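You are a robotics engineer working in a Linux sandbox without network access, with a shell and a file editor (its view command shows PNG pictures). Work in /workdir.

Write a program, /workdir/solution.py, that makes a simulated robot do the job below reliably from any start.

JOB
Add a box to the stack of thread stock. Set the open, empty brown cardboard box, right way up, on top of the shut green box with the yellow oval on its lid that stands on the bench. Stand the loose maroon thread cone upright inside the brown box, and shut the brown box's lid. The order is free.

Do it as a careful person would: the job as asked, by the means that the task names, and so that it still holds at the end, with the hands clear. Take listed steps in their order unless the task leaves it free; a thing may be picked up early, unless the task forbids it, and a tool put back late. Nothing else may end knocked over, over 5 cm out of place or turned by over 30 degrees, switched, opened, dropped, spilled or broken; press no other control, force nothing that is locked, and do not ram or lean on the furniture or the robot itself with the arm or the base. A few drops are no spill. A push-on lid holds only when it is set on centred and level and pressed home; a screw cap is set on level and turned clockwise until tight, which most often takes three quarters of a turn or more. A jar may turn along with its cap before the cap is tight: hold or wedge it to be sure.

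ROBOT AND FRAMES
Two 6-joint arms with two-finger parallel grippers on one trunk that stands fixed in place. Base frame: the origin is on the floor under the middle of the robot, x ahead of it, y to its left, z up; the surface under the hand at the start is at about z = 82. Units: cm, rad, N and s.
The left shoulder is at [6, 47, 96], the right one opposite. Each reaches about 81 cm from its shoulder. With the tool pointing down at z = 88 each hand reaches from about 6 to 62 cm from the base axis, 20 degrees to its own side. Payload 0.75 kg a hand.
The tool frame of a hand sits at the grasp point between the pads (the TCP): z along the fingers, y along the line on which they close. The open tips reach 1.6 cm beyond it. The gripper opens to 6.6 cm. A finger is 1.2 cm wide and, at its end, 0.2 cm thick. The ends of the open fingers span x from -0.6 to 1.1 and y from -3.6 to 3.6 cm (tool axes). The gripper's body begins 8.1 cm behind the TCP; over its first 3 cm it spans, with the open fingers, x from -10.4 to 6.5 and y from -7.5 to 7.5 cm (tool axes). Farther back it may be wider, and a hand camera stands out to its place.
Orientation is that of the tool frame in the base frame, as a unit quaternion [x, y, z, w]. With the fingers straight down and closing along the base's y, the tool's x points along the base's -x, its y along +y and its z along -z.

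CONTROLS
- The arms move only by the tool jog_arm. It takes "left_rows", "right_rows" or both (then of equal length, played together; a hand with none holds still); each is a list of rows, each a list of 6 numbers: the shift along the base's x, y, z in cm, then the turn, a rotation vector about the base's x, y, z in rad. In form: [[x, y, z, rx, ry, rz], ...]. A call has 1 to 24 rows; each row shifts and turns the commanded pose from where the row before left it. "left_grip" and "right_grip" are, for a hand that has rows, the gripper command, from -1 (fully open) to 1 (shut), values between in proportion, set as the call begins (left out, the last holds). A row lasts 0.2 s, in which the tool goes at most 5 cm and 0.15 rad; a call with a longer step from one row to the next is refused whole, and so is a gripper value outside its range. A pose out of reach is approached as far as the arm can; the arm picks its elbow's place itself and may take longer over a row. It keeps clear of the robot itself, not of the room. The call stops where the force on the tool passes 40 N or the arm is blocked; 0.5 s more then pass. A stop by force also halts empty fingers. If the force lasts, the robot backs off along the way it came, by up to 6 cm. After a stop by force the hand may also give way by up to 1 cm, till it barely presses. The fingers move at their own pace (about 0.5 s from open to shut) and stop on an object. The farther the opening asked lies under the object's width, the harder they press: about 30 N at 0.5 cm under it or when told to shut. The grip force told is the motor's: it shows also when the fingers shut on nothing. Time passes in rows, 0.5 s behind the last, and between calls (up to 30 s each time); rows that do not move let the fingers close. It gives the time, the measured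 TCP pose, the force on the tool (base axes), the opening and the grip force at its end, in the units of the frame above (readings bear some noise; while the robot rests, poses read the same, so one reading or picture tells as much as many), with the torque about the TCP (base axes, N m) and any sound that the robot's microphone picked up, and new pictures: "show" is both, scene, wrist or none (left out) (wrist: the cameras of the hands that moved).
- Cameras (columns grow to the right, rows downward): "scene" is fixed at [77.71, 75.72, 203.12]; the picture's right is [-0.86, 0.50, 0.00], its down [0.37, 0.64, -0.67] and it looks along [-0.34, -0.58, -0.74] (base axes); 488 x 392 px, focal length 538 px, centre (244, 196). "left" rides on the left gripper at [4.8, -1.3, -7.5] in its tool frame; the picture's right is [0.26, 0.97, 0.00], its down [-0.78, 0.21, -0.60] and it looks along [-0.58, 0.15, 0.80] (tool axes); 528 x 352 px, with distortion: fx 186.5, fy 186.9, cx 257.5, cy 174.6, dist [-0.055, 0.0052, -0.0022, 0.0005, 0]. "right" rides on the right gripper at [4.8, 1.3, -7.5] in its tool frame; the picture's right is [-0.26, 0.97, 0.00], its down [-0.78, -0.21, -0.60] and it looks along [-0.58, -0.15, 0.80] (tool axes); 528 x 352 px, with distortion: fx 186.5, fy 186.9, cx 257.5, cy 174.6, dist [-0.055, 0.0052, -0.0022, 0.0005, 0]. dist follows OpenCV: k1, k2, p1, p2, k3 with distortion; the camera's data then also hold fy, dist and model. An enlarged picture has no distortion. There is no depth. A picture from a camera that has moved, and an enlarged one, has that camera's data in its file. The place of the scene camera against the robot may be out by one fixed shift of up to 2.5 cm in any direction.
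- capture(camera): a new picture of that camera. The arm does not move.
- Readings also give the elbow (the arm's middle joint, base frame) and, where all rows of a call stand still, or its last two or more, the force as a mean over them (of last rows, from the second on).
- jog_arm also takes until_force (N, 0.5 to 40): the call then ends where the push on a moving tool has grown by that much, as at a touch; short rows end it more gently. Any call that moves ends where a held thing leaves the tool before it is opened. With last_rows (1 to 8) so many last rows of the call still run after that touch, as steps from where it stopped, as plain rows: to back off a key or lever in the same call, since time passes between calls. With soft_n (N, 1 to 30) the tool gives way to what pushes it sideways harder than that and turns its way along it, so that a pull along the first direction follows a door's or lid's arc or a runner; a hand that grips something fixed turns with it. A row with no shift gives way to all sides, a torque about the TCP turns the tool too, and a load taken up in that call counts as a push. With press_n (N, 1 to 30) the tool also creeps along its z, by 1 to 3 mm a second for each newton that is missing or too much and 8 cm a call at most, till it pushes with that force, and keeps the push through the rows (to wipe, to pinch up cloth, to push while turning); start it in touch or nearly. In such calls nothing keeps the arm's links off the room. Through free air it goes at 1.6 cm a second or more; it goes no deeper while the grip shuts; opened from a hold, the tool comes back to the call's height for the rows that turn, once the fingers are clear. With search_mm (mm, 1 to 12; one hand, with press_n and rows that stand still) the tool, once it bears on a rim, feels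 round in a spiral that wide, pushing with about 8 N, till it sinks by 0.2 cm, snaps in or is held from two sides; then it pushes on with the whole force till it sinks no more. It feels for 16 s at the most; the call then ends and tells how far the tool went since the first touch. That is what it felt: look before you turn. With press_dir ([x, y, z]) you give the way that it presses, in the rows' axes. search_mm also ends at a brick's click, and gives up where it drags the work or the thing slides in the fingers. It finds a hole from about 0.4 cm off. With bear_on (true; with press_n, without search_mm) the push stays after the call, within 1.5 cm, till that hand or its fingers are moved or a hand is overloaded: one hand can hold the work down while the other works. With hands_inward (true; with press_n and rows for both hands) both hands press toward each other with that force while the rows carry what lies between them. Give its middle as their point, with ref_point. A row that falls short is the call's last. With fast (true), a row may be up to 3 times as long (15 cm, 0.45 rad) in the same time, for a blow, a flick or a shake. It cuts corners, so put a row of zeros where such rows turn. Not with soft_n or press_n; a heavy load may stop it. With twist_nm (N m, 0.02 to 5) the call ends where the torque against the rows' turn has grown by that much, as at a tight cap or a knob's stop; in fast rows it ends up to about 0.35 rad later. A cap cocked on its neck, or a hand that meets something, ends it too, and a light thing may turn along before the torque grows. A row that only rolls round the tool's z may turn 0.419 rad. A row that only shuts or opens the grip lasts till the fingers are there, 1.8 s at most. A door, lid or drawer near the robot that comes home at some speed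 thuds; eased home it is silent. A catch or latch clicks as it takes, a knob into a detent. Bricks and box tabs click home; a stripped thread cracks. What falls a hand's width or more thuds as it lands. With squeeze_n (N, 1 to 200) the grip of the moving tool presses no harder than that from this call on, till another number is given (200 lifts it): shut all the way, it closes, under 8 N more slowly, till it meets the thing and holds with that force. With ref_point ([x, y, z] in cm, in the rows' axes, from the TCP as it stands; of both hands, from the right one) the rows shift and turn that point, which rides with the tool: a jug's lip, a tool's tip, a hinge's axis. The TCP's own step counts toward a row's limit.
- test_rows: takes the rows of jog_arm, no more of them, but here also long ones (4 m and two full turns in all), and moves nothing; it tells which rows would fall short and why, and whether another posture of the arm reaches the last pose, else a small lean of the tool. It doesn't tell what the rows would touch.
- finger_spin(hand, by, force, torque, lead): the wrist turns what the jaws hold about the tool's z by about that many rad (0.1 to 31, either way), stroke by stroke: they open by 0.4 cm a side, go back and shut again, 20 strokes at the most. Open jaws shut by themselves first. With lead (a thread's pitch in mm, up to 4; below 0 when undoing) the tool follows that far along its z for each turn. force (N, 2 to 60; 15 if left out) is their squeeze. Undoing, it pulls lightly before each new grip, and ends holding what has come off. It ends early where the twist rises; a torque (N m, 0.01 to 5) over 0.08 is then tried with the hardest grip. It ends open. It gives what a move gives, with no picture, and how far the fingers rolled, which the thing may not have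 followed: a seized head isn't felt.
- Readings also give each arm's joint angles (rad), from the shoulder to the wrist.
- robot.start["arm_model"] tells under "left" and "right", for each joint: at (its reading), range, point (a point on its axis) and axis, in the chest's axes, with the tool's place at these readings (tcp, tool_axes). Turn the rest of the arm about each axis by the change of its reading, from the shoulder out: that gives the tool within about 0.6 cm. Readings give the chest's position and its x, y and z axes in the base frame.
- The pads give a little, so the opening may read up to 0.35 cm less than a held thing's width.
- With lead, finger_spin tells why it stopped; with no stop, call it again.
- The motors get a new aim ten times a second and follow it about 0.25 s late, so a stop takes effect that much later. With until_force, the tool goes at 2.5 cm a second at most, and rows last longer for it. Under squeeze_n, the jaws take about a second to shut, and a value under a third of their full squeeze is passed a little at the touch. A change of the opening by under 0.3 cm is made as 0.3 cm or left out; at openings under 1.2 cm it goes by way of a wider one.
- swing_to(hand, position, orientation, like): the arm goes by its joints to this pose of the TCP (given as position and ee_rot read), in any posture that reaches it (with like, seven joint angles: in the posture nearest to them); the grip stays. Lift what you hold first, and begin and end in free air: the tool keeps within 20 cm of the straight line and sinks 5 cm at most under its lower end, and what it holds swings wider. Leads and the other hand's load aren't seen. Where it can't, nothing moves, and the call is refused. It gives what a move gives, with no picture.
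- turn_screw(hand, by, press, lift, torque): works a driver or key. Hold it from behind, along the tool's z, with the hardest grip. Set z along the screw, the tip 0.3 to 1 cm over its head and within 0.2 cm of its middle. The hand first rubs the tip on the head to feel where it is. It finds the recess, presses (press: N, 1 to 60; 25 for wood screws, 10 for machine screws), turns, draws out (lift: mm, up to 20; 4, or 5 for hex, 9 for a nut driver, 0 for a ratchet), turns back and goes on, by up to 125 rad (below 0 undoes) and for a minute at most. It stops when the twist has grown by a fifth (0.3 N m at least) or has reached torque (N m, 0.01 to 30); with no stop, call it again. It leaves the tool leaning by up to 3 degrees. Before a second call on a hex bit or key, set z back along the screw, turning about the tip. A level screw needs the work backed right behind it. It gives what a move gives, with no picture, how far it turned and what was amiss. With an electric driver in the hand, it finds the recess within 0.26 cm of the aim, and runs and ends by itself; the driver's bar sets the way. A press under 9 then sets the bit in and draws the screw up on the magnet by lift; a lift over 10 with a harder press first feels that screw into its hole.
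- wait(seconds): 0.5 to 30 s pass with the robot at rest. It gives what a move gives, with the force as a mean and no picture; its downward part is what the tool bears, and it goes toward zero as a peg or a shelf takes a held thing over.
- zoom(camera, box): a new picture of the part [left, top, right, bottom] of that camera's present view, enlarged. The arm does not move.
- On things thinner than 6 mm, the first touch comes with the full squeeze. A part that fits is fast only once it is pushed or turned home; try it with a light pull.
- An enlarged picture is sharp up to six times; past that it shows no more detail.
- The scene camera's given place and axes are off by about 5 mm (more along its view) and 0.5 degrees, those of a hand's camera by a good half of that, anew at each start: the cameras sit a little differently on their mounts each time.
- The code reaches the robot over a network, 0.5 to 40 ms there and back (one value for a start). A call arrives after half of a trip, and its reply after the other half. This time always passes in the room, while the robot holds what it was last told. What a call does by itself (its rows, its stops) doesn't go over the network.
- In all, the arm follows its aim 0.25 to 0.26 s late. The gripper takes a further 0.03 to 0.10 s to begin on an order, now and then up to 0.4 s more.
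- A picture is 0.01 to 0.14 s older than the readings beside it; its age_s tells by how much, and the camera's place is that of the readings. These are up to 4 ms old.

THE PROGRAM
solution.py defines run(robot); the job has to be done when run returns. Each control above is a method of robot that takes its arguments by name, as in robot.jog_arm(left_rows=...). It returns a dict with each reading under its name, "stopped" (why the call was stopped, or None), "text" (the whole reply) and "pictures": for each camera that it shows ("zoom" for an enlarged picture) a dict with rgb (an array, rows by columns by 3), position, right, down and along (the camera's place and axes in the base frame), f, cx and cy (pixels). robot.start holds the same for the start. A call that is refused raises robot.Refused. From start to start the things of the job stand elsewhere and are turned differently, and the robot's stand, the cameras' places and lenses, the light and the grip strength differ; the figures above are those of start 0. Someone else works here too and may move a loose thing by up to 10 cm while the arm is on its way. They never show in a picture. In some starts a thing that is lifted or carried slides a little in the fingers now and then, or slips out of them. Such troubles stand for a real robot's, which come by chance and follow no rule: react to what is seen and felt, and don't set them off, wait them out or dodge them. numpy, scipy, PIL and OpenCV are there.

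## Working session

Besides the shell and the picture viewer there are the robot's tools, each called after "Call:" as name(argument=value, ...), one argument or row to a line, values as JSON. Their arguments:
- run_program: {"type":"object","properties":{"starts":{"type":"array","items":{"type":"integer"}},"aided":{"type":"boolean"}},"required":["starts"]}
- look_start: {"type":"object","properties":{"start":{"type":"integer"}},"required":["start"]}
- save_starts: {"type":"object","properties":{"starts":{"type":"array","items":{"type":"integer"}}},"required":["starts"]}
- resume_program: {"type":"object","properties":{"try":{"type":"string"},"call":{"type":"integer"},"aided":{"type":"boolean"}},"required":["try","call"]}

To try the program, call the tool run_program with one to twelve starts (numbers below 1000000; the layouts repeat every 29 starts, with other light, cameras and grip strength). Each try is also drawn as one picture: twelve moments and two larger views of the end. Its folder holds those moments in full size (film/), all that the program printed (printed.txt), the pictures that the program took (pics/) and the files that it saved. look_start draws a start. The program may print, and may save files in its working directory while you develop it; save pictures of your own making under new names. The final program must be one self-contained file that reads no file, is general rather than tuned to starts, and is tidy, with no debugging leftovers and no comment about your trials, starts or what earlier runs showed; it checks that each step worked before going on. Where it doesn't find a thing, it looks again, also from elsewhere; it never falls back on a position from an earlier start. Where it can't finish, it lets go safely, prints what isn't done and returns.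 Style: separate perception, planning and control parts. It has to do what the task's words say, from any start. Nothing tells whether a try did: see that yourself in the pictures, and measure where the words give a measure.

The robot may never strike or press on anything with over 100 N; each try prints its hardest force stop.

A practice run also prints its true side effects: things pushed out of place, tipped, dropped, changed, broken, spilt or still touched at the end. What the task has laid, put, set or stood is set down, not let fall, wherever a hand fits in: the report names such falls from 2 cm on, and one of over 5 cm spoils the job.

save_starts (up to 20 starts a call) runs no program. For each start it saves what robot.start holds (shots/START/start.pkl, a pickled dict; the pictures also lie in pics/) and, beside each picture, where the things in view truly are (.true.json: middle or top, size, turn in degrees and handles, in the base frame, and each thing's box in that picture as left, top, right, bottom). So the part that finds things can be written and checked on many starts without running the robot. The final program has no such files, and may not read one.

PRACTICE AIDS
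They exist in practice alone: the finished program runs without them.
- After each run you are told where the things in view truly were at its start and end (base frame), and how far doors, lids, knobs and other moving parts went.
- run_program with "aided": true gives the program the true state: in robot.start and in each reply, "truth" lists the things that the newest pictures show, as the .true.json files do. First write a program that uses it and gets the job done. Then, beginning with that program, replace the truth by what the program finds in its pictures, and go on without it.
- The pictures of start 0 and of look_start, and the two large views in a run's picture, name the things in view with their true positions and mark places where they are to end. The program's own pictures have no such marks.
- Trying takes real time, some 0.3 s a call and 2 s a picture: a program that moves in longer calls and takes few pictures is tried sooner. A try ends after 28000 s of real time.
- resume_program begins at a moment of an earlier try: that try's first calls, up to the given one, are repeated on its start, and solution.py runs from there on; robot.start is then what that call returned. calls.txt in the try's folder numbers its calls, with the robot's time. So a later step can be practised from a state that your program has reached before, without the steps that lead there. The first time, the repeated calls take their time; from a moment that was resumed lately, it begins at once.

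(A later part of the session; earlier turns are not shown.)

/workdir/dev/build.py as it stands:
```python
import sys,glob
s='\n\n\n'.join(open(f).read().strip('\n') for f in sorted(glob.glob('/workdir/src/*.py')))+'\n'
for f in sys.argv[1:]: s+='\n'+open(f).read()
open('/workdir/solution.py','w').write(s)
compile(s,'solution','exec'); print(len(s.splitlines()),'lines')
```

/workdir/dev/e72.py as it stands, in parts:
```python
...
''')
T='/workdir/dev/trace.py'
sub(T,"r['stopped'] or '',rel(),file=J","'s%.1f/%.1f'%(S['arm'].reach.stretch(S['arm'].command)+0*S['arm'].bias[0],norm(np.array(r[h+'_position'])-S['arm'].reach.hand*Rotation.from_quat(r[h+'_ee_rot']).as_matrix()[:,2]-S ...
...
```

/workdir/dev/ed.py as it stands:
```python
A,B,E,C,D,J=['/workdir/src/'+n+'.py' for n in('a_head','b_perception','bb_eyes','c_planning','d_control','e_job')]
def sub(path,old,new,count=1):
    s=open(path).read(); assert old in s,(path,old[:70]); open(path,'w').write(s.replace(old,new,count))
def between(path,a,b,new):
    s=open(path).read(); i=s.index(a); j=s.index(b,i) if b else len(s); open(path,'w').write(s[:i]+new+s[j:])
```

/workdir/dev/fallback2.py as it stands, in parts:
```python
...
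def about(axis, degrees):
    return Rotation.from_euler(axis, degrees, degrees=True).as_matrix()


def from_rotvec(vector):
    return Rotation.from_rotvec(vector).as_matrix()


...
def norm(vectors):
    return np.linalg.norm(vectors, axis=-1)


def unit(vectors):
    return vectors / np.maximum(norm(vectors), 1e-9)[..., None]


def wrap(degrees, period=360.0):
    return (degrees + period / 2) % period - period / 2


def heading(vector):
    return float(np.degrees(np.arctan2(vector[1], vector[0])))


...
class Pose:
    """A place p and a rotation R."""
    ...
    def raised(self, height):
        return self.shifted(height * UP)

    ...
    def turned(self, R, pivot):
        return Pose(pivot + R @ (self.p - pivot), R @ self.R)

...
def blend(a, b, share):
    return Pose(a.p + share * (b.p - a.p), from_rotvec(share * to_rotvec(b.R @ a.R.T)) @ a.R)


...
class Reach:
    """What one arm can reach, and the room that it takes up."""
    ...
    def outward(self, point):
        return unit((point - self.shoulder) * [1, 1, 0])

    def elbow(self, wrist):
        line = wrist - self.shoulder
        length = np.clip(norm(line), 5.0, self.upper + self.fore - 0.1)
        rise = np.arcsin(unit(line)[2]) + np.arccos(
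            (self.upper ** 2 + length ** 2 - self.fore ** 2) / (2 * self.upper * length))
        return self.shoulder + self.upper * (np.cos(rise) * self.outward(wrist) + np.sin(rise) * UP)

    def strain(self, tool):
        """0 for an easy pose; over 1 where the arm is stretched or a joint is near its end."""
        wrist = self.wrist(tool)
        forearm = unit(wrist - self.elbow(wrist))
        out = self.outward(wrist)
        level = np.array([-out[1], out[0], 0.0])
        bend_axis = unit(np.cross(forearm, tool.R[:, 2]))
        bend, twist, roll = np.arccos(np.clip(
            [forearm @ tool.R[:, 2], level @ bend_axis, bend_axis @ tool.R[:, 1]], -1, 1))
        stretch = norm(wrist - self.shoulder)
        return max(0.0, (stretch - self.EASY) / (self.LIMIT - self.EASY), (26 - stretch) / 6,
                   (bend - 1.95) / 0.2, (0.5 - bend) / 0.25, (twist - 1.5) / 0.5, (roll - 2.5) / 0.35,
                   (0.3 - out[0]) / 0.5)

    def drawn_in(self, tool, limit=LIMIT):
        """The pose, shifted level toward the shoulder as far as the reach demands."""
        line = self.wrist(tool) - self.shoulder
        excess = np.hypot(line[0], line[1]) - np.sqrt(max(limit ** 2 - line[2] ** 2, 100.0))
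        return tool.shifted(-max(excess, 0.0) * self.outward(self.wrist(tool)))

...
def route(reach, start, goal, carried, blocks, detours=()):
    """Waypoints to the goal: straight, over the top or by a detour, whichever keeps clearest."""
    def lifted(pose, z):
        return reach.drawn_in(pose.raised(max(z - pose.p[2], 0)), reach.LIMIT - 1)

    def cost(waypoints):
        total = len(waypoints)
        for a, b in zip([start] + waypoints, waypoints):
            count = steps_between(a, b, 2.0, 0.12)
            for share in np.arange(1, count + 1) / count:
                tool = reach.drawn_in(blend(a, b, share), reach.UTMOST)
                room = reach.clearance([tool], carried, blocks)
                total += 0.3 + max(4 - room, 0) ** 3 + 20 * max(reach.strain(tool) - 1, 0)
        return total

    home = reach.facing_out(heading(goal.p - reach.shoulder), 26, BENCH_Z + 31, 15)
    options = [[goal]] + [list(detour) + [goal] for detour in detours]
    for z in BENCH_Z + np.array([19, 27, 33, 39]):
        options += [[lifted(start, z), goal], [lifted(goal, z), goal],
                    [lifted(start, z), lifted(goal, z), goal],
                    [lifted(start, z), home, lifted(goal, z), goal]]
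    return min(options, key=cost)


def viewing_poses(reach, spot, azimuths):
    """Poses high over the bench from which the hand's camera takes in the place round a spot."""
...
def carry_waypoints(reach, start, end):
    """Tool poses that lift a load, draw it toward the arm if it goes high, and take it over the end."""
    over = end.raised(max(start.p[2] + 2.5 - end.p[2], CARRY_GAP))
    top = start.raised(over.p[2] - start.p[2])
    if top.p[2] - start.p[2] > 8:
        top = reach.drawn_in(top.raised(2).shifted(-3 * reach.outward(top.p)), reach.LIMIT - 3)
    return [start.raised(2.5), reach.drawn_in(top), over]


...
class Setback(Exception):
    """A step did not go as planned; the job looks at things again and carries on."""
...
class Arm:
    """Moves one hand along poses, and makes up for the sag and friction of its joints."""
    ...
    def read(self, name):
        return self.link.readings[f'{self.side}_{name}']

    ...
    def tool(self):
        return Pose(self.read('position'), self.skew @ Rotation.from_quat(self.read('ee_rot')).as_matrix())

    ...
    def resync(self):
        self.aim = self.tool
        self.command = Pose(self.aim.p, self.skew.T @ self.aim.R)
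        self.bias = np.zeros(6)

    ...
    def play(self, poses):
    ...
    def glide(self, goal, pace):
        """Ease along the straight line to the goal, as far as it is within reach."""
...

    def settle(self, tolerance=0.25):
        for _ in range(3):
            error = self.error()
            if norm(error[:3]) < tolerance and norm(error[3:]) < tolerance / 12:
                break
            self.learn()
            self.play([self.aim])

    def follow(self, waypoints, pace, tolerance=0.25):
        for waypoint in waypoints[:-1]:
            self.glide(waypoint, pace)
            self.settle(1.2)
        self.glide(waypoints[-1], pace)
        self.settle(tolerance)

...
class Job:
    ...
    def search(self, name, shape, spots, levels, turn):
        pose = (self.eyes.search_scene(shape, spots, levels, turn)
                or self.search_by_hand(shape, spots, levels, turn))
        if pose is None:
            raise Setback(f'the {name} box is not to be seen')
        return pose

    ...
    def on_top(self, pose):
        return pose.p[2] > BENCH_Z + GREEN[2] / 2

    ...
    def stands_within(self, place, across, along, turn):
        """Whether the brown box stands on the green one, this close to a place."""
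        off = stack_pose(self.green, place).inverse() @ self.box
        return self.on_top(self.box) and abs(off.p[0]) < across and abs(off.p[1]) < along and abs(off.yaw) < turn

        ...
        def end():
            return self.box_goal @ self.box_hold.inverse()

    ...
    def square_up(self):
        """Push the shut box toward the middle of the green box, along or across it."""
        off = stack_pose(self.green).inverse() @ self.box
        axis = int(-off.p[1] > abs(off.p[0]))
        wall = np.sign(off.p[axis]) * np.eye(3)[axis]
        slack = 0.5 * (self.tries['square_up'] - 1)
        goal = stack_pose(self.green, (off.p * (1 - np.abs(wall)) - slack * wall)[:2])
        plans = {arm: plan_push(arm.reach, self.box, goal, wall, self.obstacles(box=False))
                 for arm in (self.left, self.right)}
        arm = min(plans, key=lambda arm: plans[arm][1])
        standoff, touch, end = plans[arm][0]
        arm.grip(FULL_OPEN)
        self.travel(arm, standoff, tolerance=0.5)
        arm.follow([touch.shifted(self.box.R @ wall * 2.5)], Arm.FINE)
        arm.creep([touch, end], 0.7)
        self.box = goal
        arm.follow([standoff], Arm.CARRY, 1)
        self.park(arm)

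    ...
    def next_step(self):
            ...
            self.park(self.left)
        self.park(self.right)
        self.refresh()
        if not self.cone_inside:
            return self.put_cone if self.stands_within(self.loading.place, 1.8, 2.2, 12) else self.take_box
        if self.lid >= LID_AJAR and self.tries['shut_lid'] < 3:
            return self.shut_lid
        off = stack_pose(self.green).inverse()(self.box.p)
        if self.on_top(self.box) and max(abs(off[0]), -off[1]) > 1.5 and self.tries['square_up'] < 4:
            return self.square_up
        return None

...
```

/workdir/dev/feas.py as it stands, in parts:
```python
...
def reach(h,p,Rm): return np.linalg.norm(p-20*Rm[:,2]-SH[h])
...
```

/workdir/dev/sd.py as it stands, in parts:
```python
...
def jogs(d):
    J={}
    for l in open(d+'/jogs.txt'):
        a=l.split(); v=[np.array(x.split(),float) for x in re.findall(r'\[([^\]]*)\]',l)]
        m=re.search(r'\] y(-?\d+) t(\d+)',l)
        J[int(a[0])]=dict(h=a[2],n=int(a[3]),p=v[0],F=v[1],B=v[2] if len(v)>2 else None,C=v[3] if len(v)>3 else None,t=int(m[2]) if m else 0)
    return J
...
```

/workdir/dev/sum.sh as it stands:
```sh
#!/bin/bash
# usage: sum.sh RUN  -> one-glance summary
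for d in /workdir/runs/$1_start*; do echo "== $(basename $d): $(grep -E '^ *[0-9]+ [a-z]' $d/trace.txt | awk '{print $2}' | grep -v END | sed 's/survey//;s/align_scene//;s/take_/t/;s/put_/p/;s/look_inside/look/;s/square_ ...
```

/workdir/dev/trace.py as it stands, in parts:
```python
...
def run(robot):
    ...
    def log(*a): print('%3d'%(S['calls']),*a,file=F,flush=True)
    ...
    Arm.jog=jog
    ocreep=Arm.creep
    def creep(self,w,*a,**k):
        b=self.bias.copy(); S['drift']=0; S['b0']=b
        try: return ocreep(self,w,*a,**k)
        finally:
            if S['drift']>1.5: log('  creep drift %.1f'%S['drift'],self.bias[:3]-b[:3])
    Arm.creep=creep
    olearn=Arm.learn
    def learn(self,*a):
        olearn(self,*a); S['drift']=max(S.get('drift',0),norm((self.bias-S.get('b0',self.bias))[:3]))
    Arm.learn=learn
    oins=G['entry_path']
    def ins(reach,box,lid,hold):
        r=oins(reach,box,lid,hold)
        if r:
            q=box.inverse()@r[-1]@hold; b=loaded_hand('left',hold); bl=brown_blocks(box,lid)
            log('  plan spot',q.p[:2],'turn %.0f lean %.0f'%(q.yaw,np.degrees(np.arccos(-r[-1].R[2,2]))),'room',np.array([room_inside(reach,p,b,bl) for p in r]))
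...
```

```bash
cd /workdir; python - <<'E'
import glob,re
for r in ['028_start66','029_start67','029_start68','030_start80']:
    print('==',r); n=0
    L=open(f'/workdir/runs/{r}/jogs.txt').read().splitlines()
    for i,l in enumerate(L):
        m=re.search(r' s([\d.]+)/([\d.]+)',l)
        if m and abs(float(m[1])-float(m[2]))>2.2:
            if n==0:
                h=l.split()[2]
                for p in [x for x in L[:i] if x.split()[2]==h][-3:]: print('   ',p[:110])
            n+=1
            if n<6: print(l[:150])
    print(n)
E
bash dev/sum.sh 028 | grep -A3 start66; bash dev/sum.sh 029 | grep -A6 -E "start6[78]"
```

```text
== 028_start66
    200 221s right 2 [ 38.2  -5.8 107. ] [-15.7 -23.8 -14. ] 4.18 s57.4/57.6  B/G[-0.5 -4.1 -0. ] y3 t0 C/B[-24.6 
    201 222s right 2 [ 36.7  -8.1 107.6] [15.9 23.4 12.2] 4.18 s55.7/56.2  B/G[-0.5 -4.1 -0. ] y3 t0 C/B[-24.6   3
    202 223s right 1 [ 36.3  -8.5 109. ] [12.9 20.2  9.1] 4.18 s55.4/56.0  B/G[-0.5 -4.1 -0. ] y3 t0 C/B[-24.6   3
203 225s right 18 [ 34.8 -16.9 110.3] [12.5 14.5  9.9] 4.18 s45.5/50.0  B/G[-0.5 -4.1 -0. ] y3 t0 C/B[-24.6   3.6  -8.8] t1 L110
204 226s right 18 [ 34.7 -17.  110.3] [14.1 14.   9.3] 4.18 s44.6/49.9  B/G[-0.5 -4.1 -0. ] y3 t0 C/B[-24.6   3.6  -8.7] t1 L110
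205 227s right 3 [ 34.5 -17.1 110.3] [12.7 13.9  8. ] 4.18 s43.3/49.8  B/G[-0.5 -4.1 -0. ] y3 t0 C/B[-24.6   3.6  -8.7] t1 L110
206 227s right 1 [ 34.2 -17.4 112. ] [ -4.4  -6.5 -10.1] 4.18 s44.7/50.8  B/G[-0.5 -4.1 -0. ] y3 t0 C/B[-24.6   3.6  -8.7] t1 L110
207 228s right 1 [ 33.9 -17.4 112.6] [ -9.7 -10.2 -13.4] 4.18 s44.9/51.2  B/G[-0.5 -4.1 -0. ] y3 t0 C/B[-24.6   3.6  -8.7] t1 L110
25
== 029_start67
    96 122s left 1 [39.3 26.4 85.1] [ 0.9 -4.5  5.7] 3.86 s38.8/38.9  B/G[ 23.6   1.8 -11.8] y-119 t0 C/B[ 29.3 -3
    97 122s left 2 [39.  26.7 85.2] [  2.7  -3.3 -10.1] 3.86 s39.1/38.9  B/G[ 23.6   1.8 -11.8] y-119 t0 C/B[ 29.7
    98 123s left 2 [39.1 26.5 87.6] [ -0.7   2.3 -10.3] 3.98 s39.7/39.4  B/G[ 23.6   1.8 -11.8] y-119 t0 C/B[ 29.4
99 125s left 16 [39.2 26.4 88. ] [-1.9  1.7  1.2] 0.03 s46.5/39.5 stopped in row 1 (left hand): the held thing left the tool; the commanded pose is no
1
== 029_start68
    193 228s right 2 [ 35.4  -5.9 106.6] [-13.4 -19.3 -10.3] 4.19 s56.7/56.9  B/G[ 0.4 -4.5 -0. ] y1 t0 C/B[-27.9 
    194 230s right 2 [ 34.2  -7.9 107.8] [12.7 20.2  7.8] 4.19 s55.5/56.1  B/G[ 0.4 -4.5 -0. ] y1 t0 C/B[-27.9   2
    195 230s right 1 [ 33.8  -8.6 109.2] [12.3 18.4  7.2] 4.19 s55.1/55.8  B/G[ 0.4 -4.5 -0. ] y1 t0 C/B[-27.9   2
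196 233s right 19 [ 32.7 -17.9 110.3] [ 9.6 13.4  9.1] 4.19 s45.2/49.5  B/G[ 0.4 -4.5 -0. ] y1 t0 C/B[-27.9   2.2  -8.6] t1 L111
197 234s right 19 [ 32.6 -18.1 110.3] [10.5 12.4  8.8] 4.19 s44.1/49.4  B/G[ 0.4 -4.5 -0. ] y1 t0 C/B[-27.9   2.2  -8.6] t1 L111
198 234s right 3 [ 32.4 -18.1 110.4] [11.3 11.2  5.5] 4.19 s44.0/49.3  B/G[ 0.4 -4.5 -0. ] y1 t0 C/B[-27.9   2.2  -8.6] t1 L111
199 235s right 1 [ 30.3 -18.2 111.8] [-1.3 -2.9 -7.9] 4.19 s44.5/50.2  B/G[ 0.4 -4.5 -0. ] y1 t0 C/B[-27.9   2.2  -8.6] t1 L111
200 236s right 1 [ 29.9 -18.5 112.9] [ -9.3 -11.  -10.9] 4.19 s45.3/51.4  B/G[ 0.4 -4.5 -0. ] y1 t0 C/B[-27.9   2.2  -8.6] t1 L111
30
== 030_start80
    37 39s left 1 [44.5 13.  87.4] [ 5.4 -4.7  0.2] 3.88 s47.7/47.3  B/G[ 23.2  11.2 -11.8] y-15 t0 C/B[-33.4 -15.
    38 40s left 2 [44.6 13.  88.8] [-0.5  0.  -9.3] 3.88 s48.2/47.7  B/G[ 23.2  11.2 -11.8] y-15 t0 C/B[-33.5 -15.
    39 41s left 2 [44.7 13.  90.6] [ 0.   0.5 -9.4] 3.88 s48.6/48.2  B/G[ 23.2  11.2 -11.8] y-15 t0 C/B[-33.4 -15.
40 44s left 14 [43.1 16.4 93.9] [ 3.  -0.7  2.7] 0.42 s39.9/45.5 stopped in row 5 (left hand): the held thing left the tool; the commanded pose is now
1
== 028_start66:   tcone recover tcone stand_cone tcone stand_cone tcone tbox pbox pcone look lid sq sq 
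354 END B/G[ 1.6 -0.3 -0. ] y-3 t0 C/B[ 2.2 -0.5 -0.1] t0 L-0 maxtilt 0 cpu 34
== 029_start67:   tcone recover tcone recover tcone stand_cone recover tcone recover tcone recover tcone recover tcone stand_cone tcone tbox pbox tbox pbox pcone look lid sq 
 69 SETBACK the left arm stopped: stopped in row 2 (left hand): the held thing left the tool; the commanded pose is now the measur
 99 SETBACK the left arm stopped: stopped in row 1 (left hand): the held thing left the tool; the commanded pose is now the measur
121 SETBACK the cone is not between the fingers
144 SETBACK the cone is not between the fingers
170 SETBACK the cone is not between the fingers
473 END B/G[-0.4  0.9 -0. ] y2 t0 C/B[ 1.2 -1.9 -0.1] t0 L-0 maxtilt 0 cpu 69
== 029_start68:   tcone recover tcone recover tcone stand_cone tcone tbox pbox pcone look lid sq 
 68   SOUND ['heard: thud']
298   SOUND ['heard: thud']
335 END B/G[-0.   0.7 -0. ] y2 t0 C/B[ 1.7 -3.5 -0.1] t0 L-0 maxtilt 0 cpu 42
== 029_start69:   tcone recover tcone stand_cone tcone tbox pbox tbox pbox pcone look lid sq 
 34   SOUND ['heard: thud']
334 END B/G[-0.1  0.5 -0. ] y1 t0 C/B[ 1.  -1.5 -0.1] t0 L-0 maxtilt 0 cpu 39
```

```bash
cd /workdir; cp -r src src_v6; cat > dev/e91.py <<'E'
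from ed import *
between(C,"    def strain(self, tool):","    def drawn_in(",'''    def wrist_angles(self, tool):
        """The twist of the forearm, the bend of the wrist and the roll of the hand, in rad."""
        wrist = self.wrist(tool)
        forearm = unit(wrist - self.elbow(wrist))
        out = self.outward(wrist)
        axis = unit(np.cross(forearm, tool.R[:, 2]))
        twist, bend = np.arccos(np.clip([axis @ [-out[1], out[0], 0.0], forearm @ tool.R[:, 2]], -1, 1))
        return twist, bend, np.arctan2(-axis @ tool.R[:, 0], axis @ tool.R[:, 1])

    def strain(self, tool):
        """0 for an easy pose; over 1 where the arm is stretched or a joint is near its end."""
        twist, bend, roll = self.wrist_angles(tool)
        stretch = self.stretch(tool)
        return max(0.0, (stretch - self.EASY) / (self.LIMIT - self.EASY), (26 - stretch) / 6,
                   (bend - 1.95) / 0.2, (0.5 - bend) / 0.25, (twist - 1.5) / 0.5, (abs(roll) - 2.5) / 0.35,
                   (0.3 - self.outward(self.wrist(tool))[0]) / 0.5)

    def unwound(self, start, waypoints):
        """The waypoints, with more put into wide turns of the hand, so that these do not go the
        short way round where that would roll the wrist into its stop."""
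        poses = []
        for a, b in zip([start] + waypoints, waypoints):
            swing = wrap(heading(self.wrist(b) - self.shoulder) - heading(self.wrist(a) - self.shoulder))
            turn = swing + np.degrees(self.wrist_angles(b)[2] - self.wrist_angles(a)[2])
            count = int(abs(turn) // 150) + 1
            for share in np.arange(1, count) / count:
                between = blend(a, b.turned(about('z', -turn), b.p), share)
                poses.append(between.turned(about('z', share * turn), between.p))
            poses.append(b)
        return poses

''')
sub(C,"    return min(options, key=cost)\n\n\ndef viewing_poses","    return min((reach.unwound(start, option) for option in options), key=cost)\n\n\ndef viewing_poses")
sub(C,"    return [start.raised(2.5), reach.drawn_in(top), over]","    return reach.unwound(start, [start.raised(2.5), reach.drawn_in(top), over])")
between(D,"    def settle(self","    def follow(",'''    def is_at_aim(self, distance, radians):
        error = self.error()
        return norm(error[:3]) < distance and norm(error[3:]) < radians

    def settle(self, tolerance):
        for _ in range(3):
            if self.is_at_aim(tolerance, tolerance / 12):
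                return
            self.learn()
            self.play([self.aim])
        if not self.is_at_aim(3.0, 0.2):
            self.resync()
            self.roll_off_stop()
            raise Setback(f'the {self.side} hand does not get to its place')

    def roll_off_stop(self):
        roll = self.read('joint angles')[-1]
        self.glide(self.aim @ Pose(np.zeros(3), from_rotvec([0, 0, np.clip(roll, -2.5, 2.5) - roll])), self.CARRY)

''')
sub(J,"""        slack = 0.5 * (self.tries['square_up'] - 1)
""","""        slack = 0.5 * self.tries[tuple(wall)]       # for a wall that was pushed too little before
        self.tries[tuple(wall)] += 1
""")
sub(J,"""        if self.on_top(self.box) and max(abs(off[0]), -off[1]) > 1.5 and self.tries['square_up'] < 4:
            return self.square_up
""","""        if max(abs(off[0]), -off[1]) > 1.5 and self.stands_within((0, 0), 6, 11, 25) and self.tries['square_up'] < 4:
            return self.square_up
""")
E
cd dev; python e91.py; cd ..; grep -n "settle(" src/*.py
python - <<'E'
s=open('/workdir/dev/trace.py').read()
s=s.replace("    olearn=Arm.learn\n","""    osettle=Arm.settle
    def settle(self,tol):
        try: return osettle(self,tol)
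        finally:
            e=self.error(); j=self.read('joint angles'); m=self.reach.wrist_angles(Pose(self.read('position'),Rotation.from_quat(self.read('ee_rot')).as_matrix()))
            if norm(e[:3])>max(tol,1) or norm(e[3:])>max(tol/12,.07) or abs(j[6])>2.3 or abs(j[4])>1.7: log('  RESID',self.side,'%.1f cm %.2f rad tol %.1f'%(norm(e[:3]),norm(e[3:]),tol),'joints',np.round(j,2).tolist(),'model',np.round(m,2).tolist())
    Arm.settle=settle
    olearn=Arm.learn
""")
open('/workdir/dev/trace.py','w').write(s)
E
cat > dev/x_nounwind.py <<'E'
_unw=Reach.unwound
_cnt=[0]
def _unwound(self,start,w):
    r=_unw(self,start,w)
    return w if (self.side=='right' and _cnt[0]==0) else r
Reach.unwound=_unwound
_ros=Arm.roll_off_stop
def _r(self):
    _cnt[0]+=1; _ros(self)
Arm.roll_off_stop=_r
E
python dev/build.py dev/x_nounwind.py dev/trace.py
```

```text
src/d_control.py:111:    def settle(self, tolerance):
src/d_control.py:129:            self.settle(1.2)
src/d_control.py:131:        self.settle(tolerance)
2073 lines
```

Call:
run_program(
  starts=[211],
  aided=true,
)

```text
start 211: the program ran to its end; ended at 317 s after 267 calls; force stops 0; side effects: none; picture: runs/033_start211/film.png
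truly, at the start (base frame, cm): old empty box middle [51.0, -26.9, 86.8], turned 125.0 degrees; top of the Tajuleem box of red thread top [45.0, 0.0, 93.8], turned -90.0 degrees; thread cone middle [35.1, 27.8, 86.4], turned 19.0 degrees; heap box top [51.0, -26.9, 82.3], turned 125.0 degrees; lid middle [55.7, -33.6, 98.0], turned to 110.0 degrees (shut 0.0, open 130.0); lid middle [45.0, -0.6, 93.6], turned to -0.0 degrees (shut 0.0, open 130.0); Tajuleem box of red thread middle [45.0, 0.0, 87.7], turned -90.0 degrees; index card middle [55.5, 48.5, 82.1], turned -90.0 degrees
truly, at the end (base frame, cm): old empty box middle [44.2, 0.6, 98.6], turned -90.0 degrees; top of the Tajuleem box of red thread top [45.0, 0.0, 93.8], turned -90.0 degrees; thread cone middle [42.4, -1.4, 98.5], turned -27.0 degrees; heap box top [44.2, 0.6, 94.1], turned -90.0 degrees; lid middle [44.2, 0.1, 103.6], turned to -0.0 degrees (shut 0.0, open 130.0); stationery drawer middle [44.6, -48.0, 70.2], slid to 0.0 (shut 0.0, open 32.0)
truly, parts that move: lid turns from 0 (shut) to 130 (open) degrees: 110 at the start, 110 to 110 on the way, 110 at the end; lid turns from 0 (shut) to 130 (open) degrees: -0 at the start, -0 to -0 on the way, -0 at the end; supplies drawer slides from 0 (shut) to 320 (open) mm: 0 at the start, 0 to 0 on the way, 0 at the end; lid turns from 0 (shut) to 130 (open) degrees: 110 at the start, -0 to 117.2 on the way, -0 at the end; stationery drawer slides from 0 (shut) to 320 (open) mm: 0 at the start, 0 to 0 on the way, 0 at the end; sample drawer slides from 0 (shut) to 320 (open) mm: 0 at the start, 0 to 0 on the way, 0 at the end; lid turns from 0 (shut) to 130 (open) degrees: 112.3 at the start, 112.3 to 112.3 on the way, 112.3 at the end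; lid turns from 0 (shut) to 130 (open) degrees: 112.3 at the start, 112.3 to 112.3 on the way, 112.3 at the end
Setback: the left arm stopped: stopped in row 6 (left hand): the held thing left the tool; the commanded pose is now the measured one
Setback: the right hand does not get to its place
Done.
```

```bash
cd /workdir; grep -E "RESID|SETBACK" runs/033_start211/trace.txt | cut -c1-220; python dev/build.py dev/trace.py
```

```text
138   RESID right 0.3 cm 0.02 rad tol 1.5 joints [0.84, -0.1, 0.0, 1.2, -0.13, 1.97, -2.52] model [0.13, 1.97, 2.52]
138 SETBACK the right hand does not get to its place
2062 lines
```

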